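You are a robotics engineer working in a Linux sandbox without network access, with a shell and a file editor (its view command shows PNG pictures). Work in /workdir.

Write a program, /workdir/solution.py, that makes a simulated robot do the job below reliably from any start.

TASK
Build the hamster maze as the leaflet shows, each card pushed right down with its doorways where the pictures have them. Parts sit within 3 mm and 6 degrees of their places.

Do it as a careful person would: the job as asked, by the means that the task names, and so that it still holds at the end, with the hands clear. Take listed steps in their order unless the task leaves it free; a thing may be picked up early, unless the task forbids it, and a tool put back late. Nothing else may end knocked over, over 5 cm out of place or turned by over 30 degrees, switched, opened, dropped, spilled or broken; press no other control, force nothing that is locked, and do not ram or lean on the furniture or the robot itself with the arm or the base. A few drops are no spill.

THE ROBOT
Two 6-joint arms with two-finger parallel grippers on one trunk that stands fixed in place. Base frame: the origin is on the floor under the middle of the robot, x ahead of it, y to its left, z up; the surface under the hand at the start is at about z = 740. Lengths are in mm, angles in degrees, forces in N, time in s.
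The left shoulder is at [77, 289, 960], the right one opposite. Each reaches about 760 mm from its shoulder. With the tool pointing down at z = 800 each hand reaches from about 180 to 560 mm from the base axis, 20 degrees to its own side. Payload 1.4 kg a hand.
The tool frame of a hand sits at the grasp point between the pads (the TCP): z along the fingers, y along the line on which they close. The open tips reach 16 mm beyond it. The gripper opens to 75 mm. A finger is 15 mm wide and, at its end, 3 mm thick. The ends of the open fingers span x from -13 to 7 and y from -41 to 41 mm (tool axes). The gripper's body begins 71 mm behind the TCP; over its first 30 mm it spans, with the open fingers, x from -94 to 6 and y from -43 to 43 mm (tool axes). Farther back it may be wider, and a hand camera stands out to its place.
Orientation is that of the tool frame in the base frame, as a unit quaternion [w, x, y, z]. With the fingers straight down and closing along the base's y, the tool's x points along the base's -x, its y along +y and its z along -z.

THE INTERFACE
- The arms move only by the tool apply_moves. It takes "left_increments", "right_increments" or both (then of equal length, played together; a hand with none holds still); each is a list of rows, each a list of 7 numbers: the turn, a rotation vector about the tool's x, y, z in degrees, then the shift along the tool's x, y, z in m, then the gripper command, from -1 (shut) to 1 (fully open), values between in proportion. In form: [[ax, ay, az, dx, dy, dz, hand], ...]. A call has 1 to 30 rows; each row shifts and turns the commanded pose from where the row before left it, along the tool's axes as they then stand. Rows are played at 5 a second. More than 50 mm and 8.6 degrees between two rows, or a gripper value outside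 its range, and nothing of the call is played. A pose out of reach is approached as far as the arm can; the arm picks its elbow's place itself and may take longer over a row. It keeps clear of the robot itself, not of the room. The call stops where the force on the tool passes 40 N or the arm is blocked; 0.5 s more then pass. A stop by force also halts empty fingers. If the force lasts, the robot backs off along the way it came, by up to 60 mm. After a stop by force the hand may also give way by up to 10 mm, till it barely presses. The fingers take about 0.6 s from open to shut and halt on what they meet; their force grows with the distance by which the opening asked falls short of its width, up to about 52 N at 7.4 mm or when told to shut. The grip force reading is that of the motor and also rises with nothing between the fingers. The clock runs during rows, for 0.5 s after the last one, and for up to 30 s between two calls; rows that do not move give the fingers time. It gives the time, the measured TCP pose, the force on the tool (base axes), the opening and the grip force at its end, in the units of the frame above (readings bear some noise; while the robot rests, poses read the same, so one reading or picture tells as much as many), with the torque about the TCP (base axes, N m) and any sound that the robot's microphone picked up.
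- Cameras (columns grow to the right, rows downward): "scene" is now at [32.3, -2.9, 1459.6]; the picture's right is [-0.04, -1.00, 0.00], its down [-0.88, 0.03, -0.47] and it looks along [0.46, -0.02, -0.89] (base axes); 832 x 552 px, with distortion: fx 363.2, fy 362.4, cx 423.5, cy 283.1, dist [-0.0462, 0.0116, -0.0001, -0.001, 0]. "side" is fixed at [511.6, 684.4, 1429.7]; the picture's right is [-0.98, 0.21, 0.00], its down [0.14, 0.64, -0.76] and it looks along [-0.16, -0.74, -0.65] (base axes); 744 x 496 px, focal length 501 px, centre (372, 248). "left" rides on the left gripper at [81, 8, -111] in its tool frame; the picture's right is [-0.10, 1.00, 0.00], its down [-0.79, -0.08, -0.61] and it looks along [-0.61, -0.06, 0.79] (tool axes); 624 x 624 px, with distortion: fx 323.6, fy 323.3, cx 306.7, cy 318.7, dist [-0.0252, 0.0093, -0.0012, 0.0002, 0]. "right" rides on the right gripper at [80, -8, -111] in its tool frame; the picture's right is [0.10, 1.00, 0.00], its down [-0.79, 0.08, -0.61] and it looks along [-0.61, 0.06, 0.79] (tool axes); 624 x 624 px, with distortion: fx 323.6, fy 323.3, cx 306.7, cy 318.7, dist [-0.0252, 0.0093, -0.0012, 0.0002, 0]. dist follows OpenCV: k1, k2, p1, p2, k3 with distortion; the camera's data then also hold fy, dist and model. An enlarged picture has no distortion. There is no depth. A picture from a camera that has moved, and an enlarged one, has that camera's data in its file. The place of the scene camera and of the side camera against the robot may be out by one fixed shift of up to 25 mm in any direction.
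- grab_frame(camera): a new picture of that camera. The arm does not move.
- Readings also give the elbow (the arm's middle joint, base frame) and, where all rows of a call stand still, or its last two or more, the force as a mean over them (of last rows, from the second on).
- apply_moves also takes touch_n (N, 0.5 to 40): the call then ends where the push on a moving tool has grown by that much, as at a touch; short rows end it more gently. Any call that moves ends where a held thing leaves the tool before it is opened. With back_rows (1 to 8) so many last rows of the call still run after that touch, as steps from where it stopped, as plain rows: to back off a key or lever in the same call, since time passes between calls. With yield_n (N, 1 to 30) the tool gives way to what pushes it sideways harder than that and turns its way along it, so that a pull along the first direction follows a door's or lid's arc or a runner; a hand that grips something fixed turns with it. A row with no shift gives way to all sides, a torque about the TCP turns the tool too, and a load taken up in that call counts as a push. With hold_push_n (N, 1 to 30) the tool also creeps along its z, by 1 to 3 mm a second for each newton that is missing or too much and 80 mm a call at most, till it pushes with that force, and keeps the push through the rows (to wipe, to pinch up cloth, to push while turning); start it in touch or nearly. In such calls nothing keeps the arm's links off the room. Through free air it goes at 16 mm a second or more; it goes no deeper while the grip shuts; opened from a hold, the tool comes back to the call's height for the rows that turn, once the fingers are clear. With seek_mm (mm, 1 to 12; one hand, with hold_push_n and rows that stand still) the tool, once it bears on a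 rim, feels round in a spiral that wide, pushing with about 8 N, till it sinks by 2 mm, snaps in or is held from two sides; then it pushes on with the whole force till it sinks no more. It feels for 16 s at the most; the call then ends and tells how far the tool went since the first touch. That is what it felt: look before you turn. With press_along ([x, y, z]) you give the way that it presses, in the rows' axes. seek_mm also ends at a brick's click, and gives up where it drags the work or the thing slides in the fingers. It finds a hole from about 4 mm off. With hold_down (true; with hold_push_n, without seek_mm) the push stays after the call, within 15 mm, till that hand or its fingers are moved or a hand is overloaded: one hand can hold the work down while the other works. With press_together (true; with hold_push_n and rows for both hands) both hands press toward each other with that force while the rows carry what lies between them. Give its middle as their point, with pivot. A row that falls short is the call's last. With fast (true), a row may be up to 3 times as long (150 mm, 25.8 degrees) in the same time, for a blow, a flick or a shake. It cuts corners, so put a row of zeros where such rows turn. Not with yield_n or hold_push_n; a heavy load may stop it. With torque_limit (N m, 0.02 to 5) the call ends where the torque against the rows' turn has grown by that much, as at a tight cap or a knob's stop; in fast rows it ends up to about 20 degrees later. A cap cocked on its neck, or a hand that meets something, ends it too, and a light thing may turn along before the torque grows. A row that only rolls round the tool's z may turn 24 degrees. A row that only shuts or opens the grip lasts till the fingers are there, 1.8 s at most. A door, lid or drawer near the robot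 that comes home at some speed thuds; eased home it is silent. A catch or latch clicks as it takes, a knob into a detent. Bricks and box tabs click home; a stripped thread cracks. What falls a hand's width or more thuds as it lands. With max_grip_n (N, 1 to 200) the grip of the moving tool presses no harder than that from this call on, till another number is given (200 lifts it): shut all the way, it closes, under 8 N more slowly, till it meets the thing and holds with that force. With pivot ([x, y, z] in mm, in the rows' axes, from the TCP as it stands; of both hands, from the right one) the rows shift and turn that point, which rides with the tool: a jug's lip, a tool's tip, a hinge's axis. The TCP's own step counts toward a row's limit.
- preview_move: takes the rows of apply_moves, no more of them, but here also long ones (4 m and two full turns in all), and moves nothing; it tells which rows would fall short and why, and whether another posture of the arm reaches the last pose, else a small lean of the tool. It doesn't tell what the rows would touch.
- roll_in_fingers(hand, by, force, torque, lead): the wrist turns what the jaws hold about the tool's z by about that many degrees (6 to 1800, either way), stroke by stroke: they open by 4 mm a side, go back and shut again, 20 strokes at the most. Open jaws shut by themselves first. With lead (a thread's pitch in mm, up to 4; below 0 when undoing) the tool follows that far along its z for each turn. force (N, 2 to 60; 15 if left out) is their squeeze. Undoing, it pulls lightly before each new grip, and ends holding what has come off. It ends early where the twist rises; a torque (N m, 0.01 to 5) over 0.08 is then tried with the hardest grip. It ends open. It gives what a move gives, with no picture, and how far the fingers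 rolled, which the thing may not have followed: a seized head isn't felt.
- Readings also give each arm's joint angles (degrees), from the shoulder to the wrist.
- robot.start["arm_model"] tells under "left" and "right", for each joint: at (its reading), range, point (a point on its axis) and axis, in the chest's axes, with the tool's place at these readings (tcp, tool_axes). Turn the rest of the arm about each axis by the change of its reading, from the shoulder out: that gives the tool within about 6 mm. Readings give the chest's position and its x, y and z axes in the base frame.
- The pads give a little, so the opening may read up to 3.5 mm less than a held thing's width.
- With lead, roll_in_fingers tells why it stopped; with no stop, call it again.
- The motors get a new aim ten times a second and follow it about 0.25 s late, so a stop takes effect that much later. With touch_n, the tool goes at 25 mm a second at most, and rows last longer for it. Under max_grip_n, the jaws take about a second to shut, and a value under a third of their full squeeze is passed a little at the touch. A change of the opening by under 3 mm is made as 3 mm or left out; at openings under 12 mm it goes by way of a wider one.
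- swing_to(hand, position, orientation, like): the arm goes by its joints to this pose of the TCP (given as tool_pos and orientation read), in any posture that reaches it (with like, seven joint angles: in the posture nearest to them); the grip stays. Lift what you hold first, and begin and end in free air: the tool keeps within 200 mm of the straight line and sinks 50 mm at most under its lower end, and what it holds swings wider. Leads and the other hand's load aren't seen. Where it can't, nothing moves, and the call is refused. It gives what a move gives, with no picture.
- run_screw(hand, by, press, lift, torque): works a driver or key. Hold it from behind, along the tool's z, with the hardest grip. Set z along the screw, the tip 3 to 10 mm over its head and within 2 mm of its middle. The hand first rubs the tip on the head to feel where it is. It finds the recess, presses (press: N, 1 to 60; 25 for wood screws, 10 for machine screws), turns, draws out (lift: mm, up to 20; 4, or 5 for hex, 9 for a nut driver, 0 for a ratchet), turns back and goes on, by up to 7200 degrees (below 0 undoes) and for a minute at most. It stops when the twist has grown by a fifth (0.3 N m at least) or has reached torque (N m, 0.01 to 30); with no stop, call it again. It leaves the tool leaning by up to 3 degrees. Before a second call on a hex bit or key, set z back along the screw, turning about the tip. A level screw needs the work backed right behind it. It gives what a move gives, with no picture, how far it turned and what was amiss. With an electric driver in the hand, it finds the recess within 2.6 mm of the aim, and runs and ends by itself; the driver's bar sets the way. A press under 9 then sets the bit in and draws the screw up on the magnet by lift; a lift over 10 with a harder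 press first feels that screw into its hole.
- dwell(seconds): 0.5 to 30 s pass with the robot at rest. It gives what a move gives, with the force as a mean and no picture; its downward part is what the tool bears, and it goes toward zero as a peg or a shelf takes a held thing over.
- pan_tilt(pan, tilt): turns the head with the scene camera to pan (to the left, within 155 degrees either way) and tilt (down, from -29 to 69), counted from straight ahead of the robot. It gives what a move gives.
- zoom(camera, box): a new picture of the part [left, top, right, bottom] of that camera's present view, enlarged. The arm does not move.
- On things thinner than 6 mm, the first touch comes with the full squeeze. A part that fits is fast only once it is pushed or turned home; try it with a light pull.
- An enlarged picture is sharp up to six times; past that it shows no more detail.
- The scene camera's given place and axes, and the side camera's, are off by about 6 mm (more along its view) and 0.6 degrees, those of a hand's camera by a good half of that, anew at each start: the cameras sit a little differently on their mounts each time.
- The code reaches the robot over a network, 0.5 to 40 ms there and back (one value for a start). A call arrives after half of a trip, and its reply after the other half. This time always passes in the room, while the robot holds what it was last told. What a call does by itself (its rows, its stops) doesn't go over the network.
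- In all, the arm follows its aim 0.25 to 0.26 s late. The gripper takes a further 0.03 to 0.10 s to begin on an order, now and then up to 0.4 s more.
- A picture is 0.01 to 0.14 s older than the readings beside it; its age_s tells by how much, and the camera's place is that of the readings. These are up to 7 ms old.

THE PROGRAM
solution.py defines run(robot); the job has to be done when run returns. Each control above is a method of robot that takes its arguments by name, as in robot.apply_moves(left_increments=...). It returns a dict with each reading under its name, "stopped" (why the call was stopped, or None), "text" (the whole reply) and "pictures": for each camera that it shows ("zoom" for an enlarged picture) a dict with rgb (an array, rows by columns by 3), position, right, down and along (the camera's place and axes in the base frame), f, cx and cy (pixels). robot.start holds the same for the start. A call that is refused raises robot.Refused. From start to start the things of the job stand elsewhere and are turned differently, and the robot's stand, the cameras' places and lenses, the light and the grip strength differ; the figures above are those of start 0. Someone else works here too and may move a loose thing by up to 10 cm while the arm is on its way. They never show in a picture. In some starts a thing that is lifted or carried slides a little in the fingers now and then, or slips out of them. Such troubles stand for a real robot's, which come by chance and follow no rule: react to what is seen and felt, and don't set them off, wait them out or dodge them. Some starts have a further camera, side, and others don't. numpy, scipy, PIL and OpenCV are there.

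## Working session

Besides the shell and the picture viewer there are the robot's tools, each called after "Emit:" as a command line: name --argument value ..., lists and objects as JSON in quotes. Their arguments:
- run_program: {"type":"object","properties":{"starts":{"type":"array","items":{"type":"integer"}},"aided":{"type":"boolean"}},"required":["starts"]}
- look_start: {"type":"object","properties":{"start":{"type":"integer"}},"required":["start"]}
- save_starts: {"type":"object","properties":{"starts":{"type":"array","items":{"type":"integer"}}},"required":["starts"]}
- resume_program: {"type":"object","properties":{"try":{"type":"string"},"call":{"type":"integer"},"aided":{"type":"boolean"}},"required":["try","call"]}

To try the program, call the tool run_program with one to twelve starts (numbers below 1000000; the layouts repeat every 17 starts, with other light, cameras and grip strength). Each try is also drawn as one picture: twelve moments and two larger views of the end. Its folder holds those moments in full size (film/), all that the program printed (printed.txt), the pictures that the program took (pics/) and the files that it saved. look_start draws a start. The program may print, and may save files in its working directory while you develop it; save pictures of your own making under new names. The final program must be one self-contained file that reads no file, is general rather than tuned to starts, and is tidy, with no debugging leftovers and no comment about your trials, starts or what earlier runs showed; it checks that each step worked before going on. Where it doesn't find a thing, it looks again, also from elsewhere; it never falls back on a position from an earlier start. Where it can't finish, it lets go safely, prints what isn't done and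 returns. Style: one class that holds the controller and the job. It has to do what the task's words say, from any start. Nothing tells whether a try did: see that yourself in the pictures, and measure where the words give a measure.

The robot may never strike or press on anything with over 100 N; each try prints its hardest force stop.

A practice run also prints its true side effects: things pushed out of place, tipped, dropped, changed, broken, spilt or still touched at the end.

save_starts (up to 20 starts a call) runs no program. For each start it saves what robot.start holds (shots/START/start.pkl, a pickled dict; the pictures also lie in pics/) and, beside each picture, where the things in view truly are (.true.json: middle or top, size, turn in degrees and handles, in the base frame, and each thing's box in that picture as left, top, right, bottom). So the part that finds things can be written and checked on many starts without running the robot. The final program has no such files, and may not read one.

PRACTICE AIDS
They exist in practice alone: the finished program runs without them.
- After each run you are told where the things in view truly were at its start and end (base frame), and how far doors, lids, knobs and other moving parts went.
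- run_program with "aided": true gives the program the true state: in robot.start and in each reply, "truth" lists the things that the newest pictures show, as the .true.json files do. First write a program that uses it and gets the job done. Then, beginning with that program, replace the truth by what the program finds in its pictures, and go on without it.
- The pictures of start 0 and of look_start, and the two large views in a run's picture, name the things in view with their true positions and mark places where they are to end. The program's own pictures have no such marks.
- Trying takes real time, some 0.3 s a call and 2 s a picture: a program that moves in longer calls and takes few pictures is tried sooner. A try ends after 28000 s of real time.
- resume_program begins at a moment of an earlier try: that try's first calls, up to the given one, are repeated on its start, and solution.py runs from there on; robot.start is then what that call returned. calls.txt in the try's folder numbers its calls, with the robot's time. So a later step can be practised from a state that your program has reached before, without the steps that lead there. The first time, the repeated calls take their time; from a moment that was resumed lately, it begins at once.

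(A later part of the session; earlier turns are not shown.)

```bash
cd /workdir && cat src/e_parts.py src/f_class.py
```

```text
# ---------------------------------------------------------------- the parts, in the leaflet's order
# A part has its pose, its goal, the turns that leave it looking the same (twins), its feet, the height over
# its goal at which it meets its seat (rim), and the miss along its x and y that the seat takes (slack).
# A loose part also has the ways in which it can rest, and those in which it may be set down on the way (stands).

FINGERTIP = np.array([1.0, 0, 16])
MOVE_COST = 6.0
TIGHT, BARRED = 7.0, 100.0
SKEW = np.array([3, 1.5, 8, 5, 11])
TIP_CORNERS = np.array([(6.0, 0, 15), (-4, 0, 15)])
HOVER = 6.0
GENTLE = 9.0
PATIENCE = 14
SIGHT_LINE = np.linspace((4, 0, 0), (81, 0, -111), 40)
STOPS = [(0, 0, FLOOR), (-42, 10, FLOOR), (30, 25, FLOOR), (-70, 330, 0), (0, 335, 0), (-110, -200, 0), (-110, -300, 0)]


def grasp_at(frame, lean, reach, width, cost):
    """A grasp: the tool's pose in the part's frame, closing along a frame's y with the tips so far past its origin."""
    return Bag(tool=frame @ spin(1, lean) @ DOWN @ shift(z=reach) @ pose(-FINGERTIP), width=width, cost=cost)


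def top_grasps(height, places, depths, yaw=0, width=4, cost=0):
    """Grasps on the top of a card: by its faces, or turned by a yaw."""
    return [grasp_at(shift(x, 0, height - depth) @ spin(2, yaw + flip), lean, 0, width, cost + abs(x) / 30 + (max(depths) - depth) / 6)
            for flip in (0, 180) for x in places for depth in depths for lean in range(-50, 56, 5)]


def ring_grasps(frame, reaches, width, cost):
    """Whole rings of 36 grasps round a frame's y."""
    return [grasp_at(frame, lean, reach, width, cost + (max(reaches) - reach) / 4)
            for reach in reaches for lean in range(0, 360, 10)]


def new_part(name, body, start, goal, half, rim, slack, grasps, **more):
    top = corners_of(body)[..., 2].max()
    feet = np.array([(x * half[0], y * half[1], 0) for x in (-1, 1) for y in (-1, 1)])
    if start is not None:
        palms = carried(np.array([grasp.tool for grasp in grasps]), palm_points())
        grasps = [grasp for grasp, palm in zip(grasps, palms) if distances(palm, body).min() > 5]
    usual = dict(twins=np.eye(4)[None], squeeze=200, skin=body.points[::2], entry=np.zeros(3),
                 middle=corners_of(body).mean((0, 1)), core=body.points[body.points[:, 2] > top - 25][::3],
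                 seating=[1, 0.4, 3, 0.6, 1.5, 0.2], swivel=0.5)
    return Bag(name=name, shape=body, pose=start, goal=goal, feet=feet, rim=rim, slack=np.array(slack), grasps=grasps,
               top=top, rise=max(45, rim + 20), home=start, loose=start is None, known=start is not None, done=False,
               patience=PATIENCE,
               **{**usual, **more})


def loose_part(name, body, goal, half, slack, grasps, middle, rests, stands, twin_step, **more):
    return new_part(name, body, None, goal, half, 3.55, slack, grasps, middle=np.array(middle, float),
                    rests=[rest @ inv(pose(middle)) for rest in rests], stands=stands,
                    twins=np.array([spin(2, angle) for angle in range(0, 360, twin_step)]), **more)


def cup():
    def rings(profile, count):
        return np.array([start for radius, z in profile for start, _ in circle(0, 0, radius, z, count)])
    grasps = [grasp for z in (11, 15) for grasp in ring_grasps(shift(z=z), (0, 4, 8), 30.5, 0)]
    grasps += ring_grasps(shift(z=11) @ spin(0, 90), (-7.5, -5, 0), 22, 3)
    rests = [np.eye(4), spin(0, 180)] + [spin(2, yaw) @ spin(0, roll) for roll in (88, 45, 135) for yaw in range(0, 360, 15)]
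    return loose_part("purple cup", cup_shape(), shift(*RING, FLOOR), (0, 0), (2.5, 2.5), grasps, (0, 0, 11), rests, rests[:26], 15,
                      skin=rings([(13.6, 0), (14.8, 1.5), (15, 8), (15.25, 14.5), (15.5, 21), (14.2, 22)], 16),
                      core=rings(itertools.product((6, 12), (4, 11, 19)), 8), paint=cup_purple, rarely_upturned=0.12, span=190, squeeze=GENTLE)


def hurdle(name, y):
    grasps = [grasp for x in (0, -8, 8, -16, 16) for grasp in ring_grasps(shift(x, 0, 9), (-2, 1, 4), 12, x * x / 120)]
    grasps += ring_grasps(shift(z=9) @ spin(2, 90), (-2, 1, 4), 44, 0.5)
    grasps += [grasp for x in (0, -16, 16) for roll in (90, -90)
               for grasp in ring_grasps(shift(x, 0, 9) @ spin(0, roll), (1, 3), 18, 0.5 + x * x / 120)]
    rests = [spin(2, yaw) @ spin(1, pitch) @ spin(0, roll)
             for pitch, rolls in ((0, (0, 45, 90, 135, 180)), (22, (0, 90, -90, 180)), (45, (0, 90, -90, 180)), (90, (0,)))
             for roll in rolls for yaw in range(0, 180 if pitch == roll % 180 == 0 else 360, 12)]
    stands = [spin(2, yaw) @ spin(0, roll) for roll in (0, 90, -90, 180) for yaw in range(0, 180, 15)]
    skin = [(x, s * y, z) for x in np.linspace(-22, 22, 15) for s in (1, -1) for y, z in ((5, 0), (6, 1.5), (6, 8.5), (6, 15.5), (4, 18))]
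    core = itertools.product(np.linspace(-19, 19, 9), (-3.5, 3.5), (3, 9, 15))
    return loose_part(name, hurdle_shape(), shift(0, y, FLOOR) @ spin(2, 90), (22, 5), (0.8, 1.7), grasps, (0, 0, 9), rests, stands,
                      180, skin=np.array(skin), core=np.array(list(core)), paint=hurdle_paint, rarely_upturned=0, span=95, squeeze=20)


def flag(start, goal):
    """The flag turns freely on its pole, so it is taken only where the fingers keep well clear of its pennant."""
    pennant = np.array([(x, 0, z) for x in range(4, 40) for z in range(86, 113, 2) if abs(z - 99) <= (40 - x) * 13 / 36])
    grasps = []
    for yaw, z, lean in itertools.product(range(-60, 61, 5), (66, 70, 78), range(-60, 1, 5)):
        grasp = grasp_at(spin(2, yaw) @ shift(z=z), lean, 1, 8, abs(z - 70) / 20)
        x, y, along = apply(inv(grasp.tool), pennant).T
        back = np.interp(along, FINGER[::-1, 0], FINGER[::-1, 1]) + 0.7
        clear = np.maximum(0.75 * (back - x), along - 15)[np.abs(y) > 2.8].min(initial=5)
        grasp.cost += 1.5 * max(0, 5 - clear)
        grasps += [grasp] * bool(clear > 2.5)
    return new_part("flag", flag_shape(), start, goal, (0, 0), 27.5, (1.5, 1.5), grasps, seating=[1, 1, 3, 2, 2, 8], swivel=6)


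def kit_parts():
    across, parts = spin(2, -90), [cup(), hurdle("right hurdle", -93), hurdle("left hurdle", 93)]
    for name, y, x, doors in (("blue", 190, -31, (-93, 31, 93)), ("yellow", 252, 31, (-93, -31, 93))):
        parts.append(new_part(name + " card", card_shape(121, 56, doors, top_slits=(-62, 0, 62)), shift(15, y),
                              shift(x, 0, FLOOR) @ across, (121, 2), 56, (1, 2), top_grasps(56, range(-60, 61, 15), (16, 22))))
    for name, y, seat, doors in (("pink", -232, 62, (-62, 62)), ("white", -284, 0, (0, 62)), ("orange", -180, -62, (-62,))):
        parts.append(new_part(name + " card", card_shape(90, 56, doors, low_slits=(-31, 31)), shift(35, y),
                              shift(0, seat, FLOOR), (90, 2), 56, (1, 2), top_grasps(56, range(-56, 57, 7), (12, 16, 20))))
    for name, x, side in (("green", 75, -1), ("red", 0, 1)):
        parts.append(new_part(name + " gate", card_shape(24, 76), shift(x, -345) @ across,
                              shift(side * 98.5, -side * 93, FLOOR) @ across, (24, 2), 56, (1.5, 2),
                              top_grasps(76, range(-12, 13, 6), (12, 16)) + top_grasps(76, (0,), (13, 16), 90, 48, 20),
                              entry=np.array([2.0 * side, 0, 0])))
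    return parts + [flag(shift(100, 345) @ across, shift(*SOCKET, FLOOR) @ across)]


def hand_points(width):
    return np.vstack([finger_points(width), palm_points()])


def tool_costs(arm, relief, tools, openings, rise):
    """Cost of a hand at each tool pose, with the fingers so wide and room to rise; from BARRED up it can't be there."""
    openings = np.broadcast_to(openings, tools.shape[:-2])
    costs = np.full(openings.shape, np.inf)
    live = (tools[..., 2, 2] < -0.3) & (np.abs(tools[..., 2, 1]) < 0.36)
    joints = np.zeros((2, *openings.shape, 6))
    joints[:, live], leeway = joints_for(arm, np.array([tools[live], shift(z=rise) @ tools[live]]))
    costs[live] = np.where(leeway.min(0) > 7, 40 / leeway.min(0).clip(7) + shunning(arm, joints[0, live]), np.inf)
    costs[live] += 5 * (1 + tools[live][:, 2, 2])
    live = np.isfinite(costs)
    costs[live] += 2.5 * (headroom(relief, carried(tools[live], SIGHT_LINE), 1).min(-1) < 0)
    costs[live] += 6 * np.maximum(0, 0.5 - tools[live][:, 2, :3] @ unit(SIGHT_LINE[-1]))
    for opening in np.unique(openings[live]):
        places, skin = np.argwhere(live & (openings == opening)), hand_points(opening)
        for k in range(0, len(places), 2000):
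            chosen = places[k:k + 2000]
            room = body_room(arm, joints[(slice(2), *chosen.T)], opening).min(0)
            costs[tuple(chosen.T)] += np.where(room > 3, np.maximum(0, 20 - room) / 5, np.inf)
            chosen = chosen[room > 3]
            points = carried(tools[tuple(chosen.T)], skin)
            for wide, high, cost in ((8, 2.5, 0.5), (5, 2, 1.2), (3, 1.5, 3), (2, 1.2, 5), (1, 1, 8), (0, 0.5, BARRED)):
                close = headroom(relief, points, wide).min(-1) < high
                chosen, points = chosen[close], points[close]
                costs[tuple(chosen.T)] += cost
            costs[tuple(chosen.T)] += 4 * (headroom(relief, points, 2) < 0.5).sum(-1)
    return costs


def grasp_costs(arm, relief, frames, grasps, gape, rise):
    """Cost of each grasp on a part at each pose, with the fingers so much wider than the part."""
    tools = np.asarray(frames)[..., None, :, :] @ np.array([grasp.tool for grasp in grasps])
    return tool_costs(arm, relief, tools, np.array([grasp.width for grasp in grasps]) + gape, rise)


def skewed(part, tools, widths, skews):
    """Grasps that are shifted along their x and z and turned about their three axes at the fingertips.

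    Gives the tools, centred on what then lies between the fingers, the span of that, and the cost of a poor grip.
    """
    moves = spin(0, skews[:, 2]) @ spin(1, skews[:, 3]) @ spin(2, skews[:, 4])
    moves[:, :3, 3] = FINGERTIP - moves[:, :3, :3] @ FINGERTIP + np.insert(skews[:, :2], 1, 0, axis=1)
    faces = carried(np.linalg.inv(tools), part.skin)[..., 1] / (widths[:, None] / 2 - 1)
    tools = tools @ moves
    x, y, z = np.moveaxis(carried(np.linalg.inv(tools), part.skin), -1, 0)
    depth = np.min([16 - z, 7 - x, x - np.interp(z, FINGER[::-1, 0], FINGER[::-1, 1])], 0)
    bite = np.min([np.where(side * faces > 1, depth, 0).max(1) for side in (1, -1)], 0)
    low, high = np.where(depth > -1.5, y, 0).min(1), np.where(depth > -1.5, y, 0).max(1)
    tools[:, :3, 3] += tools[:, :3, 1] * (low + high)[:, None] / 2
    costs = 4 * np.maximum(0, 4.5 - bite)**2 + np.abs(skews[:, 2]) * (0.1 + widths / 90) + np.abs(skews[:, 4]) / 5
    return tools, np.ceil(high - low), np.where((bite > 2) & (np.abs(skews) < 2.5 * SKEW).all(1), costs, np.inf)


def standing(part, rotation, spot):
    """Pose of a part that is turned so and stands on a spot."""
    return pose(spot - apply(rotation, part.middle) * [1, 1, 0] - [0, 0, apply(rotation, part.skin)[:, 2].min()]) @ rotation


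def misses(feet, frame, goal):
    """How far a part's feet are at a pose from where a goal has them, in the goal's axes."""
    return apply(inv(goal) @ frame, feet) - feet


def least(values):
    return np.unravel_index(values.argmin(), values.shape)


def seat_costs(arm, part, relief, grasps):
    return 1.3 * grasp_costs(arm, relief, part.goal @ part.twins, grasps, 2, part.rise - 8)


def stopovers(arms, part, relief):
    """Poses in which a loose part can be set down, the cost from each to its goal, and that of each arm's grasps."""
    stops = np.array([standing(part, rotation, spot) for spot in STOPS for rotation in part.stands])
    stops = stops[headroom(relief, carried(stops, part.skin), 14).min(1) > -0.5]
    there = np.array([grasp_costs(arm, relief, stops[:, None] @ part.twins, part.grasps, 9, 25).min(1) for arm in arms])
    rings = there.reshape(*there.shape[:2], -1, 36)
    tipped = np.min([np.roll(rings, k, -1) + k * k for k in range(-2, 3)], 0).reshape(there.shape)
    onward = direct = np.array([seat_costs(arm, part, relief, part.grasps).min(0) for arm in arms])
    for _ in range(4):
        costs = (there + [grasp.cost for grasp in part.grasps] + onward[:, None]).min((0, 2)) + MOVE_COST
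        onward = np.minimum(direct, (tipped + costs[:, None]).min(1))
    return stops, costs, onward


def tight_pick(arm, part, relief, onward):
    """The cheapest skewed grasp on a part in a tight spot: drawn at random, and narrowed round by round."""
    chance = np.random.default_rng(part.patience)
    tools = part.twins[:, None] @ np.array([grasp.tool for grasp in part.grasps])
    upward, leeway = (part.pose @ tools)[..., 2, :3], joints_for(arm, part.pose @ tools)[1]
    kinds = np.argwhere((upward[..., 2] < -0.5) & (np.abs(upward[..., 1]) < 0.36) & (leeway > -25) & (onward < BARRED))
    skews, best = np.zeros((len(kinds), 5)), Bag(cost=np.inf)
    for share, count in ((1, 30000), (0.5, 6000), (0.4, 4000), (0.25, 3000), (0.15, 3000), (0.1, 2000)):
        if len(kinds):
            drawn = chance.integers(len(kinds), size=count)
            kinds, skews = kinds[drawn], skews[drawn] + share * SKEW * chance.normal(size=(count, 5))
            widths = np.array([grasp.width for grasp in part.grasps])[kinds[:, 1]]
            chosen, spans, costs = skewed(part, tools[tuple(kinds.T)], widths, skews)
            live = np.isfinite(costs)
            costs[live] += onward[kinds[live, 1]] + tool_costs(arm, relief, part.pose @ chosen[live], spans[live] + 5, 25)
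            order = np.argsort(costs)[:np.isfinite(costs).sum()]
            order = order[np.sort(np.unique(kinds[order], axis=0, return_index=True)[1])][:round(10 + 40 * share)]
            kinds, skews = kinds[order], skews[order]
            if len(order) and costs[order[0]] < best.cost:
                twin, grasp = part.twins[kinds[0, 0]], part.grasps[kinds[0, 1]]
                best = Bag(cost=costs[order[0]], arm=arm, twin=twin, grasp=grasp, tool=inv(twin) @ chosen[order[0]], span=spans[order[0]])
                best.skew = skews[0]  #D
    return best


def best_pick(arms, part, relief):
    """The arm and grasp that begin the cheapest chain of moves to a part's goal."""
    first = np.array([grasp_costs(arm, relief, part.pose @ part.twins, part.grasps, 5, 25) for arm in arms])
    onward = np.array([seat_costs(arm, part, relief, part.grasps).min(0) for arm in arms])
    if part.loose and (first + onward[:, None]).min() > min(first.min(), TIGHT) + MOVE_COST + 2:
        onward = stopovers(arms, part, relief)[2]
    onward = onward + [grasp.cost for grasp in part.grasps]
    a, twin, g = least(first + onward[:, None])
    grasp = part.grasps[g]
    moves = [Bag(cost=first[a, twin, g] + onward[a, g], arm=arms[a], twin=part.twins[twin], grasp=grasp, tool=grasp.tool, span=grasp.width)]
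    if part.loose and first[a, twin, g] > TIGHT:
        moves += [tight_pick(arm, part, relief, costs) for arm, costs in zip(arms, onward)]
    return min(moves, key=lambda move: move.cost)


def best_place(arms, arm, relief, seat):
    """Where to put the part in a hand, as it is held: at its goal, or else at a stop, tipped a little if need be."""
    part, grasp = arm.held, Bag(tool=inv(arm.hold), width=arm.width + 1)
    costs = seat_costs(arm, part, relief, [Bag(tool=shift(z=1) @ grasp.tool, width=grasp.width)])[:, 0] + (0 if seat else np.inf)
    places = [Bag(cost=costs.min(), pose=part.goal @ part.twins[costs.argmin()], rest=None)]
    if part.loose and costs.min() > MOVE_COST + 4:
        stops, onward, _ = stopovers(arms, part, relief)
        frames, middle = stops[:, None] @ part.twins, pose(apply(arm.hold, part.middle))
        for angle in range(-20, 21, 10):
            tipped = grasp.tool @ middle @ spin(1, angle) @ inv(middle)
            costs = grasp_costs(arm, relief, frames, [Bag(tool=tipped, width=grasp.width)], 9, 25)[..., 0] + onward[:, None]
            rest = frames[least(costs)]
            frame = rest @ tipped @ arm.hold
            lift = apply(rest, part.skin)[:, 2].min() - apply(frame, part.skin)[:, 2].min()
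            places.append(Bag(cost=costs.min() + angle**2 / 100, pose=shift(z=lift) @ frame, rest=rest))
    return min(places, key=lambda place: place.cost)


def refit_hold(views, part, hold):
    """How a carried part now sits in the fingers, from its hand's picture and perhaps one from the side."""
    tool, closely = views[0].tool, len(views) > 1
    hanging = tool @ pose(FINGERTIP * (not part.loose)) @ spin(1, np.degrees(np.arctan2(-tool[2, 0], -tool[2, 2])))
    body = moved(inv(hanging) @ tool @ hold, part.shape)
    firm = [1, 0.3, 1, 0.5, 1, part.swivel] if closely else [0.05, 0.3, 1.5 if part.loose else 0.05, 0.4, 0.05, 0.4]
    slack = [0.3 if part.loose and not closely else 3, 0.3, 4, 0.4, 6, firm[5]]
    still, starts = fit_edges(views, body, hanging, firm, (5, 4, 3, 2, 2)), [hanging]
    if closely and still.share < 0.8:
        starts += [hanging @ shift(x, 0, z) @ spin(1, pitch)
                   for x in ((-6, 0, 6) if part.loose else (0,)) for z in (-3, 3, 10) for pitch in (-6, 0, 6)]
    slid = max((fit_edges(views, body, start, slack, (14, 10, 6, 4, 3, 2, 2)) for start in starts), key=lambda fit: fit.share)
    apart = np.abs(np.subtract(*(project(views[-1], apply(fit.pose, body.points)) for fit in (slid, still)))).max()
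    has_slid = slid.share > still.share + (0.05 if closely else 0.15) and apart > 2.5 and slid.count > 25
    MazeBuilder.log(MazeBuilder, "closely" if closely else "held", round(still.share, 2), int(still.count), still.step, "slid", round(slid.share, 2), int(slid.count), gap(hanging, slid.pose)[[0, 2, 4]], apart, "SLID" if has_slid else "")  #D
    if has_slid or still.share > 0.5:
        return inv(tool) @ (slid if has_slid else still).pose @ inv(hanging) @ tool @ hold
    return hold


def widest_gape(relief, tool, width, least_one):
    """The widest opening beyond a width at which the fingers keep clear of all, up to 22 mm."""
    def room(gape, wide):
        return headroom(relief, apply(tool, hand_points(width + gape)), wide).min()

    return max([least_one] + [gape for gape in (6, 9, 12, 16, 22) if room(gape, 3) >= min(0.5, room(0, 0))])

# ---------------------------------------------------------------- the job


class MazeBuilder:
    """Moves the arms, looks through the cameras and builds the maze part by part."""

    class Setback(Exception):
        """A step that did not work."""

    def __init__(self, robot):
        self.robot, self.troubles = robot, (self.Setback, robot.Refused)
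        self.arms = [new_arm(hand) for hand in SIDES]
        self.parts = kit_parts()
        self.maze, self.board, self.room = maze_shape(), board_shape(), shape()
        self.head_error, self.ruled_out, self.latest = np.eye(4), [], None
        for arm in self.arms:
            arm.joints = arm.aim = reading_joints(robot.start, arm.hand)
            arm.width = robot.start[arm.hand + "_gripper_width"]

    # ------------------------------------------------------------ moving

    def note(self, arm, reply, path=()):
        """Take in the readings after a path; the joints trail their motors by the gears' play."""
        motors = reading_joints(reply, arm.hand)
        for joints in [*(motors + step - path[-1] for step in path), motors]:
            arm.joints = np.clip(arm.joints, joints - PLAY, joints + PLAY)
        arm.slack, arm.width = (arm.joints - motors) / PLAY, reply[arm.hand + "_gripper_width"]

    def swing(self, arm, aim):
        """Set the joints' aim outright, which sheds the drift of the rows; gives the reply, or None if refused."""
        tool = forward(arm.hand, aim)
        try:
            reply = self.robot.swing_to(hand=arm.hand, position=tool[:3, 3].tolist(), like=np.insert(aim, 2, 0).tolist(),
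                                        orientation=np.roll(Rotation.from_matrix(tool[:3, :3]).as_quat(), 1).tolist())
        except self.robot.Refused as refusal:  #D
            self.log("REFUSED", refusal)  #D
            return None  #D
        except self.robot.Refused:
            return None
        arm.aim = aim
        return reply

    def send(self, arm, aims, **options):
        """Play joint aims as rows, or a single one as a swing; gives the reply and whether all were played."""
        aims = np.clip(aims, np.maximum(JOINT_LOW + 1, [-180, -180, 29, -180, -180, -180]), JOINT_HIGH - 1)
        reply = self.swing(arm, aims[0]) if len(aims) == 1 else None
        if reply and not reply["stopped"]:
            return reply, True
        rows, last = [], forward(arm.hand, arm.aim)
        for aim in aims:
            whole = gap(last, forward(arm.hand, aim))
            count = int(max(size(whole[:3]) / 42, size(whole[3:]) / 7.5)) + 1
            for joints in np.linspace(arm.aim, aim, count + 1)[1:]:
                step, last = gap(last, forward(arm.hand, joints)), forward(arm.hand, joints)
                rows.append([*step[3:], *step[:3] / 1000, arm.grip])
            arm.aim = aim
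        for k in range(0, len(rows), 30):
            if not (reply and reply["stopped"]):
                reply = self.robot.apply_moves(**{arm.hand + "_increments": np.array(rows[k:k + 30]).tolist()}, **options)
            if reply["stopped"] or "as far as the arm can" in reply["text"]:
                self.log("SHORT", arm.hand, reply["stopped"], [l for l in reply["text"].split("\n") if " as far" in l])  #D
                arm.aim = reading_joints(reply, arm.hand)
                return self.swing(arm, arm.aim) or reply, False
        return reply, True

    def play(self, arm, path, free=True, insist=0.0):
        """Follow a path of joint angles, with each aim leading by its joint's friction, and wait till the joints rest.

        In free air the friction is learnt anew; insist is how much more of its lead a joint that lags may keep.
        """
        start = last = arm.joints
        lag = np.clip(arm.aim - start, arm.friction[0] - insist, arm.friction[1] + insist)
        low, high, aims = np.minimum(arm.friction[0], lag), np.maximum(arm.friction[1], lag), []
        lag = np.where((np.array(path) == start).all(0), 0, lag)
        for joints in path:
            lag, last = np.clip(lag + (8 if len(path) > 1 else 80) * (joints - last), low, high), joints
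            aims.append(joints + lag)
        reply, whole = self.send(arm, aims)
        self.note(arm, self.robot.dwell(seconds=0.5), path)
        self.trace(arm, path, start, free, reply)  #D
        if arm.held and arm.width < arm.held_width - 2:
            raise self.Setback("the " + arm.held.name + " has slipped out of the fingers")
        whole = whole and not (free and len(path) > 1 and tool_at(arm)[2, 3] > tool_at(arm, path[-1])[2, 3] + BLOCKED)
        if free and whole:
            run = path[-1] - [start, *path][-min(3, len(path)) - 1]
            for row, sign in enumerate((-1, 1)):
                went = (sign * run > (0.3 if len(path) > 1 else 0.02)) & ((sign * (arm.joints - start) > 0.25) | (len(path) == 1))
                found = sign * np.clip(sign * (arm.aim - arm.joints), 0.3 * FRICTION, 2 * FRICTION)
                arm.friction[row] += 0.35 * went * (found - arm.friction[row])
        return whole

    def set_grip(self, arm, width, **options):
        arm.grip = float(np.clip(width / 37.5 - 1, -1, 1))
        self.note(arm, self.send(arm, [arm.aim] * 3, **options)[0])

    def stroke(self, arm, target, step=5.0, **options):
        """Go straight up or down to a tool pose, along the upright line through it."""
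        above = tool_at(arm)[2, 3] - target[2, 3]
        heights = np.linspace(above, 0, int(abs(above) / step) + 2)[1:]
        return self.play(arm, joints_for(arm, np.array([shift(z=z) @ target for z in heights]))[0], **options)

    def descend(self, arm, target, allowed, step=5.0):
        """Come over a tool pose as exactly as is allowed, and go down to it through free air."""
        over = shift(z=tool_at(arm)[2, 3] - target[2, 3]) @ target
        if joints_for(arm, over)[1] > 5:
            self.settle(arm, over, pose(FINGERTIP), allowed)
        if not any(self.stroke(arm, target, step) for _ in range(2)):
            raise self.Setback("the " + arm.hand + " hand has met something on its way down")

    def things(self, without=None):
        """All that stands on and about the board, other than the maze."""
        return joined([self.room] + [moved(part.pose, part.shape) for part in self.parts
                                     if part.pose is not None and part is not without])

    def scenery(self, without=None):
        return solid(joined([self.maze, self.board, self.things(without)]))

    def hand_skin(self, arm):
        """Points on a hand and on what it holds, in the tool's frame."""
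        return np.vstack([hand_points(arm.width)] + ([apply(arm.hold, arm.held.skin)] if arm.held else []))

    def lifted(self, arm, joints, rise):
        """Joint angles that hold the tool higher, drawn toward the shoulder as far as the reach demands."""
        tool = tool_at(arm, joints)
        inward = unit((arm_mount(arm, arm.errors) @ [60, 300 * SIDES[arm.hand], 0, 1] - tool[:, 3])[:2])
        options, leeway = joints_for(arm, np.array([shift(*inward * k, rise) @ tool for k in range(0, 121, 10)]))
        return options[np.argmax(leeway > 8)] if rise and leeway.max() > 8 else joints - [0, rise / 7, 0, 0, 0, 0]

    def route(self, arm, goal):
        """A path to joint angles that keeps the hand and its load over everything, or the best there is."""
        relief = relief_of(self.scenery())
        skin = self.hand_skin(arm)
        routes = []
        for first, second in sorted(itertools.product((0, 30, 70, 120), repeat=2), key=sum):
            stops = [arm.joints, self.lifted(arm, arm.joints, first), self.lifted(arm, goal, second), goal]
            path = [joints for a, b in chain(stops) if size(b - a) > 0.01
                    for joints in np.linspace(a, b, int(size((b - a) * [8, 8, 7, 5, 5, 4]) / 10) + 2)[1:]]
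            points = carried(np.array([tool_at(arm, joints) for joints in [arm.joints, *path, goal]]), skin)
            away = np.minimum(*(np.linalg.norm(points - end, axis=-1) for end in (points[0], points[-1])))
            room = np.select([away < 25, away < 50], [headroom(relief, points, wide) for wide in (0, 5)],
                             headroom(relief, points, 12))
            shortfall = max(0, (np.minimum(14, away / 4) - room)[away > 8].max(initial=0))
            tight = body_room(arm, np.array([arm.joints, *path, goal]), arm.width)
            shortfall += max(0, min(15, tight[0], tight[-1]) - tight.min()) / 2
            routes.append((shortfall, len(routes), path or [goal]))
            if not shortfall:
                break
        shortfall, _, path = min(routes)
        self.log("route", len(routes), round(shortfall, 1), len(path))  #D
        if shortfall > 10:
            raise self.Setback("there is no free way for the " + arm.hand + " hand")
        return path

    def travel(self, arm, goal):
        """Go to joint angles; an arm that is stopped twice tries from a pose in the open."""
        for stop in (goal, goal, POISED, goal):
            path = self.route(arm, stop)
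            if self.play(arm, path[1:-3:2] + path[-3:]) and stop is goal:
                return
        raise self.Setback("the " + arm.hand + " arm is blocked")

    def other(self, arm):
        return self.arms[arm is self.arms[0]]

    def park(self, arm):
        if size(arm.joints - PARKED) > 6:
            self.travel(arm, PARKED)

    def approach(self, arm, target, rise):
        """Go to a safe height over a tool pose, with the other arm out of the way."""
        self.park(self.other(arm))
        self.latest = arm, joints_for(arm, target)[0]
        room = headroom(relief_of(self.scenery()), apply(target, self.hand_skin(arm)), 15).min()
        self.travel(arm, self.lifted(*self.latest, np.clip(15 - room, rise, 95)))

    def settle(self, arm, target, point, allowed, dip=False, rounds=6):
        """Bring a point of the tool to where a tool pose has it, by the few joints that pay their scatter.

        allowed is the miss that counts as one: shifts and turns in the axes of the point's frame. With dip,
        a miss along the arc of the shoulder counts only by its height.
        """
        for _ in range(rounds):
            slopes, weights = slopes_of(lambda joints: tool_at(arm, joints) @ point, arm.joints), np.eye(6)
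            if dip:
                weights[:, 2] = np.where(np.arange(6) == 2, 1, -slopes[:, 1] / slopes[2, 1])
            weights /= allowed[:, None]
            slopes, miss = weights @ slopes, weights @ gap(tool_at(arm) @ point, target @ point)
            choices = []
            for used in map(np.array, itertools.product((False, True), repeat=6)):
                step = used * np.linalg.solve((slopes * used).T @ (slopes * used) + 0.01 * np.eye(6), (slopes * used).T @ miss)
                choices.append((size(miss - slopes @ step)**2 + 0.7 * size(slopes * SCATTER * used)**2, tuple(step)))
            cost, step = min(choices)
            if cost > size(miss)**2 - 0.5 or not self.play(arm, [arm.joints + step], insist=4):
                return
```

```bash
cd /workdir && cat src/g_see.py
```

```text
    # ------------------------------------------------------------ seeing

    def picture(self, camera, box=None):
        if box is None:
            return make_view(self.robot.grab_frame(camera=camera)["pictures"][camera])
        return make_view(self.robot.zoom(camera=camera, box=[int(edge) for edge in box])["pictures"]["zoom"])

    def enlarged(self, camera, view, point, span):
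        """An enlarged picture of so many mm of a view round a point."""
        whole = np.array(view.rgb.shape[1::-1])
        half = whole / 2 * np.clip(span * scale_at(view, point) / whole[1], 1 / 6, 1)
        centre = np.clip(project(view, point), half, whole - half)
        closer = self.picture(camera, np.round([*centre - half, *centre + half]))
        closer.camera, closer.screen = view.camera @ inv(view.given) @ closer.camera, view.screen
        return closer

    def robot_shape(self, without=None):
        """The arms, hands and platform in the kit's frame."""
        bodies = [moved(self.arms[0].base, shape([PLATFORM]))]
        for arm in self.arms:
            if arm is not without:
                true = arm.joints + joint_errors(arm, arm.joints, arm.errors)
                bodies += [moved(arm_mount(arm, arm.errors), arm_shape(arm.hand, true)), moved(tool_at(arm), hand_shape(arm.width))]
        return joined(bodies)

    def loads(self):
        return joined([moved(tool_at(arm) @ arm.hold, arm.held.shape) for arm in self.arms if arm.held])

    def find_mount(self, arm):
        """Where the hand's camera sits, from the outline of the open fingers against different backgrounds."""
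        self.set_grip(arm, 75)
        views = [make_view(self.robot.start["pictures"][arm.hand])]
        given = inv(reading_pose(self.robot.start, arm.hand)) @ views[0].camera
        outline, spread = moved(inv(given), finger_outline(arm.width)), np.array([2, 2, 5, 0.3, 0.3, 0.3])
        trials = [shift(*offset) for offset in itertools.product(range(-9, 10), range(-9, 10), range(-20, 21, 2))]
        for posture in (POISED, PARKED, POISED + [25, 0, 0, 0, 0, 0]):
            self.play(arm, list(np.linspace(arm.joints, posture, 14)[1:]))
            views = [self.picture(arm.hand), views[0]]
            for view in views:
                view.camera = np.eye(4)
            starts = [search(view, outline, np.eye(4), trials, spread, 3, enough=0.93, count=12).pose for view in views]
            fit = max((fit_edges(views, outline, start, spread, [4, 3, 2, 2]) for start in starts), key=lambda fit: fit.share)
            self.log("mount", arm.hand, fit.share, gap(np.eye(4), fit.pose))  #D
            if fit.share > 0.82:
                arm.mount = given @ inv(fit.pose)
                return
        raise self.Setback("the " + arm.hand + " camera does not show the fingers")

    def find_kit(self):
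        """Find the board and the leaflet with the head's camera."""
        for arm in self.arms:
            arm.base = np.eye(4)
        kit = joined([self.maze, self.board] + [moved(part.pose, part.shape) for part in self.parts if not part.loose])
        for pan, tilt in ((3, 58), (20, 52), (-15, 52), (3, 68), (45, 50), (-45, 50)):
            self.robot.pan_tilt(pan=pan, tilt=tilt)
            self.robot.dwell(seconds=0.5)
            view = self.picture("scene")
            view.screen = self.robot_shape()
            fit = max((fit_edges([view], kit, shift(z=z) @ start, [20, 20, 15, 1, 1, 2], [12, 8, 6, 4, 3, 2, 2])
                       for z in (0, 15) for start in board_poses(view, 757)), key=lambda fit: fit.share)
            self.log("kit", fit.share, fit.pose[:3, 3], turn_vector(fit.pose))  #D
            if fit.share > 0.6 and fit.count > 300:
                break
        else:
            raise self.Setback("the kit is not to be seen")
        level = pose(fit.pose[:3, 3]) @ spin(2, heading(fit.pose))
        for arm in self.arms:
            arm.base = inv(level)
        self.head_error = level @ inv(fit.pose)
        view.camera, view.screen = inv(fit.pose) @ view.camera, joined([self.robot_shape(), kit])
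        trials = [shift(x, y, TABLE) @ spin(2, angle)
                  for x in range(150, 300, 8) for y in range(-200, 201, 8) for angle in range(-18, 19, 3)]
        leaflet = search(view, leaflet_shape(), shift(200, 0, TABLE), trials, np.array([8, 8, 0.3, 0.1, 0.1, 2]), 4, enough=0.85)
        self.log("leaflet", leaflet.share, leaflet.pose[:3, 3], heading(leaflet.pose))  #D
        stands = [leaflet.pose] if leaflet.share > 0.55 else [shift(165, y, TABLE) for y in (-200, 200)]
        self.room = solid(joined([moved(frame, leaflet_shape()) for frame in stands]))

    def overview(self, pan, tilt):
        """A picture from the head, with the camera's place corrected by the kit's edges."""
        self.robot.pan_tilt(pan=pan, tilt=tilt)
        self.robot.dwell(seconds=0.5)
        view = self.picture("scene")
        view.camera, view.screen = self.arms[0].base @ self.head_error @ view.given, joined([self.robot_shape(), self.loads()])
        fit = fit_edges([view], self.landmarks(), np.eye(4), [6, 6, 6, 0.7, 0.7, 0.7], [6, 4, 3, 2, 2])
        self.log("overview", fit.share, fit.step)  #D
        if fit.share > 0.6:
            view.camera = inv(fit.pose) @ view.camera
        return view

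    def look(self, arm):
        """A picture from a hand, with the camera's place corrected by the kit's edges; the arm's model learns from it."""
        covariance = foresee(arm)
        tool, view = tool_at(arm), self.picture(arm.hand)
        view.camera = tool @ arm.mount
        view.screen = joined([moved(tool, hand_shape(arm.width)), self.robot_shape(arm), self.loads()])
        fit = fit_kit(view, self.landmarks(), tool, covariance)
        found = inv(fit.pose) @ tool
        self.log("look", arm.hand, round(fit.share, 2), int(fit.count), gap(tool, found), fit.doubt[[0, 1, 2, 5]])  #D
        if fit.share > 0.58 and fit.count > 80:
            learn(arm, found, np.repeat([0.1 + 2 * fit.doubt[:3].max(), 0.03 + 2 * fit.doubt[3:].max()], 3))
            view.camera = found @ arm.mount
        view.tool = view.camera @ inv(arm.mount)
        self.keep(arm, view)  #D
        return view

    def look_at(self, arm, part):
        """A hand's picture of a part, with all else as its screen."""
        view = self.look(arm)
        view.screen = joined([moved(view.tool, hand_shape(arm.width)), self.scenery(part)])
        return view

    def landmarks(self):
        """What a camera steers by: all that stands still, with the edges of what stands exactly."""
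        return joined([self.maze, self.board, self.room] + [
            moved(part.pose, solid(part.shape) if part.loose or part.done else part.shape)
            for part in self.parts if part.pose is not None])

    def survey(self):
        """Give a first pose to the loose parts that have none, from enlarged pictures of the head."""
        missing = [part for part in self.parts if part.loose and part.pose is None]
        scores = {part.name: 0.5 for part in missing}
        for arm in self.arms:
            self.park(arm)
        for pan, tilt in ((3, 58), (35, 55), (-30, 55)):
            view = self.overview(pan, tilt)
            for y, x in itertools.product((260, -260), (-110, 130)):
                if min(scores.values()) > 0.8:
                    return
                tile = self.enlarged("scene", view, (x, y, 0), 370)
                for part in missing:
                    scenery = self.scenery(part)
                    tile.screen = joined([self.robot_shape(), scenery])
                    for point in sightings(tile, part, self.things(part), (-260, -520), (270, 520), 5):
                        if scores[part.name] < 0.8 and all(size((point - other)[:2]) > 20 for other in self.ruled_out):
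                            for fit in locate(tile, part, point, relief_of(scenery))[:1]:
                                self.log("sighting", part.name, point, fit.score, apply(fit.pose, part.middle))  #D
                                if fit.score > scores[part.name]:
                                    part.pose, scores[part.name] = fit.pose, fit.score

    def viewpoint(self, part, avoid):
        """The arm and the tool pose that show a part best, from another side than the poses to avoid.

        A part in its seat is seen from low down, which tells its height.
        """
        point, scenery = apply(part.pose, part.middle if part.loose else (0, 0, part.top)), self.scenery(part)
        tools = np.array([pose(point) @ spin(2, yaw) @ spin(1, lean) @ DOWN @ shift(z=-far)
                          for yaw in range(0, 360, 20) for lean in (-45, -30, -15, 0, 15) for far in (80, 120)])
        tools = tools[headroom(relief_of(scenery), carried(tools, hand_points(75)), 15).min(1) > 15]
        options = [(np.inf, None, None)]
        for arm in self.arms:
            for tool, joints, leeway in zip(tools, *joints_for(arm, tools)):
                if leeway > 10 and body_room(arm, joints, 75) > 20:
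                    camera = tool @ arm.mount
                    cost = 12 * hidden(camera[:3, 3], apply(part.pose, part.core), scenery).mean() + size(camera[:3, 3] - point) / 40
                    cost += 4 * unit(camera[:3, 3]) @ camera[:3, 2] + 40 / leeway + abs(joints[5]) / 60 + 3 * tool[2, 2]
                    cost += shunning(arm, joints) + (0 if part.loose else 8 * unit(camera[:3, 3] - point)[2])
                    options.append((cost + sum(6 * max(0, tool[:3, 0] @ other[:3, 0]) for other in avoid), arm, tool))
        return min(options, key=lambda option: option[0])[1:]

    def examine(self, arm, part):
        """An enlarged picture of a loose part at or near its last place, and the poses that it may have there."""
        view, point = self.look_at(arm, part), apply(part.pose, part.middle)
        spots = sightings(view, part, self.things(part), np.round(point[:2] - 120), np.round(point[:2] + 120), 3)
        for spot in [point] + sorted((spot for spot in spots if size(spot - point) > 12), key=lambda spot: size(spot - point)):
            closer = self.enlarged(arm.hand, view, spot, part.span)
            fits = locate(closer, part, spot, relief_of(self.scenery(part)))
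            self.log("examine", part.name, spot, *[x for fit in fits[:1] for x in (fit.share, int(fit.count), fit.cover, apply(fit.pose, part.middle), fit.pose[:3, 2])], [(round(float(f.score), 2), round(float(np.degrees(np.arccos(f.pose[2, 2].clip(-1, 1)))))) for f in fits])  #D
            if fits and fits[0].score > 0.6 and fits[0].cover > 0.2:
                return closer, fits
        return view, []

    def study(self, part):
        """Look at a loose part from side after side, until one pose fits clearly best; tells whether it is there."""
        tried, views = [], []
        for attempt in range(3):
            arm, tool = self.viewpoint(part, tried)
            if not arm or attempt == 2 and not views:
                break
            tried.append(tool)
            self.approach(arm, tool, 0)
            self.set_grip(arm, 75)
            view, fits = self.examine(arm, part)
            if fits:
                scores = np.array([fit.score + sum(refine(other, part, fit.pose, 1.5).score for other in views) for fit in fits])
                views.append(view)
                part.pose = fits[scores.argmax()].pose
                self.log("study", scores)  #D
                if (scores > scores.max() - 0.12).sum() == 1:
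                    break
        return bool(views)

    def find_standing(self, part):
        """Look for a card or the flag in its rack and in its seat, from two sides; tells whether it is in either."""
        slides = range(-96, 97, 8) if part.feet.max() > 30 else (0,)
        turns = range(-180, 180, 15) if part.swivel > 1 else (0,)
        for frame, moves in ((part.home, [shift(x) for x in slides]), (part.goal, [shift(z=z) for z in range(0, 50, 6)])):
            part.pose, tried = frame, [frame, frame @ spin(2, 180)]
            for _ in range(2):
                arm, tool = self.viewpoint(part, tried)
                if arm:
                    tried.append(tool)
                    self.approach(arm, tool, 0)
                    trials = [frame @ move @ spin(2, angle) @ spin(0, tilt) for move in moves for angle in turns for tilt in RACK_TILTS]
                    fit = search(self.look_at(arm, part), part.shape, frame, trials, np.array([4, 0.5, 3, 2, 1, 2 * part.swivel]), 4)
                    self.log("standing?", fit.share, fit.count, gap(frame, fit.pose))  #D
                    if fit.share > 0.65 and not fit.blind:
                        part.pose = fit.pose
                        return True
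        part.pose = None
        return False

    def find(self, part):
        """Make sure of where a part is, and of how a loose one lies."""
        if not part.loose:
            part.known = self.find_standing(part)
            if part.known:
                return
        for _ in range(4 * part.loose):
            if part.pose is None:
                self.survey()
            if part.pose is None:
                break
            if self.study(part):
                part.known, self.ruled_out = True, []
                return
            self.ruled_out.append(apply(part.pose, part.middle))
            part.pose = None
        raise self.Setback("the " + part.name + " is not to be found")

    def follow(self, arm, part):
        """Look again at a part that is about to be taken, and correct the pose of a loose one."""
        view = self.look_at(arm, part)
        if part.loose:
            view = self.enlarged(arm.hand, view, apply(part.pose, part.middle), part.span)
            fit = polish(view, part, refine(view, part, part.pose, 2))
            part.known = fit.blind or fit.share > 0.55 or fit.share > 0.35 and fit.cover > 0.3
            self.log("follow", round(fit.share, 2), int(fit.count), round(fit.cover, 2), gap(part.pose, fit.pose)[[0, 1, 5]])  #D
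        else:
            fit = fit_racked(view, part)
            part.known = fit.blind or fit.share > 0.42
            self.log("standing", round(fit.share, 2), int(fit.count), fit.step, fit.doubt)  #D
        if not part.known:
            raise self.Setback("the " + part.name + " is not where it was")
        if part.loose and not fit.blind:
            part.pose = wary(view, part.pose, fit.pose, part.middle)

    def fit_hold(self, arm, view, holds):
        """Fit the loose part in a hand, from some poses that it may have there; tells whether it was seen well."""
        part, fits = arm.held, []
        start = pose(apply(view.tool @ holds[0], part.middle))
        closer = self.enlarged(arm.hand, view, start[:3, 3], part.span * 0.9)
        for hold in holds:
            placed = inv(start) @ view.tool @ hold
            fit = fit_edges([closer], moved(placed, part.shape), start, [1.5, 1.5, 0.4, 3, 3, 4],
                            reaches_at(scale_at(closer, start[:3, 3]), 2.5))
            fit.hold = inv(view.tool) @ wary(closer, start, fit.pose, np.zeros(3)) @ placed
            fits.append(fit)
            self.log("gripped", round(fit.share, 2), int(fit.count), fit.step, fit.doubt, gap(inv(holds[0]), inv(fit.hold)))  #D
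        fit = max(fits, key=lambda fit: fit.share)
        arm.hold = fit.hold
        return not fit.blind and fit.share > 0.45

    def take_hold(self, arm, part, grasp):
        """Find how a part that has just been gripped sits in the fingers, and lift it.

        The fingers centre a part between them, and turn it square to their faces unless they have it by two corners.
        """
        view = self.look_at(arm, part)
        if not part.loose:
            part.pose = fit_racked(view, part).pose
        before = inv(view.tool) @ part.pose
        squared = inv(grasp @ nudge(gap(grasp, inv(before)) * [1, 0, 1, 0, 1, 0]))
        centred = pose(apply(squared, part.middle) - apply(before, part.middle)) @ before
        holds = squared, blend(squared, centred, 0.5), centred
        arm.held, arm.held_width, arm.hold, part.pose = part, arm.width, squared, None
        seen = not part.loose or self.fit_hold(arm, view, holds)
        sunk = -headroom(relief_of(self.scenery()), apply(view.tool @ arm.hold, part.skin), 1).min()
        self.rise(arm, max(35 if seen else 60, sunk + 15))
        if not seen:
            self.fit_hold(arm, self.look_at(arm, part), holds)
        self.watch(arm)

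    def lookout(self, arm, point):
        """Bring a free hand to where its camera sees a point from the hand's own side; tells whether it could."""
        side, relief = SIDES[arm.hand], relief_of(self.scenery())
        y = side * max(side * apply(arm.base, (0, 300 * side, 0))[1], side * point[1] + 320)
        for back, z in itertools.product((60, 140, 220, 0), (280, 330)):
            eye = np.array([point[0] - back, y, z])
            sight = unit(point - eye)
            aimed = spin(2, np.degrees(np.arctan2(sight[1], sight[0]))) @ spin(1, np.degrees(np.arcsin(-sight[2])) - 40)
            tool = pose(eye) @ aimed @ DOWN @ pose(-arm.mount[:3, 3])
            joints, leeway = joints_for(arm, tool)
            room = min(body_room(arm, joints, arm.width), headroom(relief, apply(tool, hand_points(arm.width)), 15).min())
            if leeway > 10 and room > 20:
                if size(joints - arm.joints) > 8:
                    self.travel(arm, joints)
                return True
        return False

    def side_view(self, part, frame, helper=None):
        """An enlarged picture of a part at a pose: from the head, or from a free hand if the part faces that way."""
        point = apply(frame, part.middle)
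        if helper and not part.loose and abs(frame[1, 1]) > 0.7 and self.lookout(helper, point):
            camera, view, robot = helper.hand, self.look(helper), self.robot_shape(helper)
            robot = joined([robot, moved(view.tool, hand_shape(helper.width))])
        else:
            camera, view, robot = "scene", self.overview(3, 58), self.robot_shape()
        closer = self.enlarged(camera, view, point, 90 + 2 * part.feet.max())
        fit = fit_edges([closer], self.landmarks(), np.eye(4), [1.5] * 3 + [0.2] * 3, reaches_at(scale_at(closer, point), 3), point)
        self.log("side view", camera, round(fit.share, 2), int(fit.count), fit.step, fit.doubt[:3])  #D
        closer.camera, closer.screen = inv(fit.pose) @ closer.camera, joined([robot, self.scenery(part)])
        self.keep_side(closer, part, frame)  #D
        return closer

    def watch(self, arm, closely=False):
        """Look at the kit and at the part in the hand, which may have slid down or turned; gives the part's pose.

        The hand's own camera sees a card end on, and so shows only a gross slide; closely adds a view from the side.
        The height of a loose part is left to the hand's camera, which tells it better.
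        """
        part = arm.held
        view = self.look_at(arm, part)
        if closely:
            arm.hold = refit_hold([view, self.side_view(part, tool_at(arm) @ arm.hold, self.other(arm))], part, arm.hold)
        if part.loose or not closely:
            arm.hold = refit_hold([view], part, arm.hold)
        self.truth(arm, view.tool)  #D
        return view.tool @ arm.hold
```

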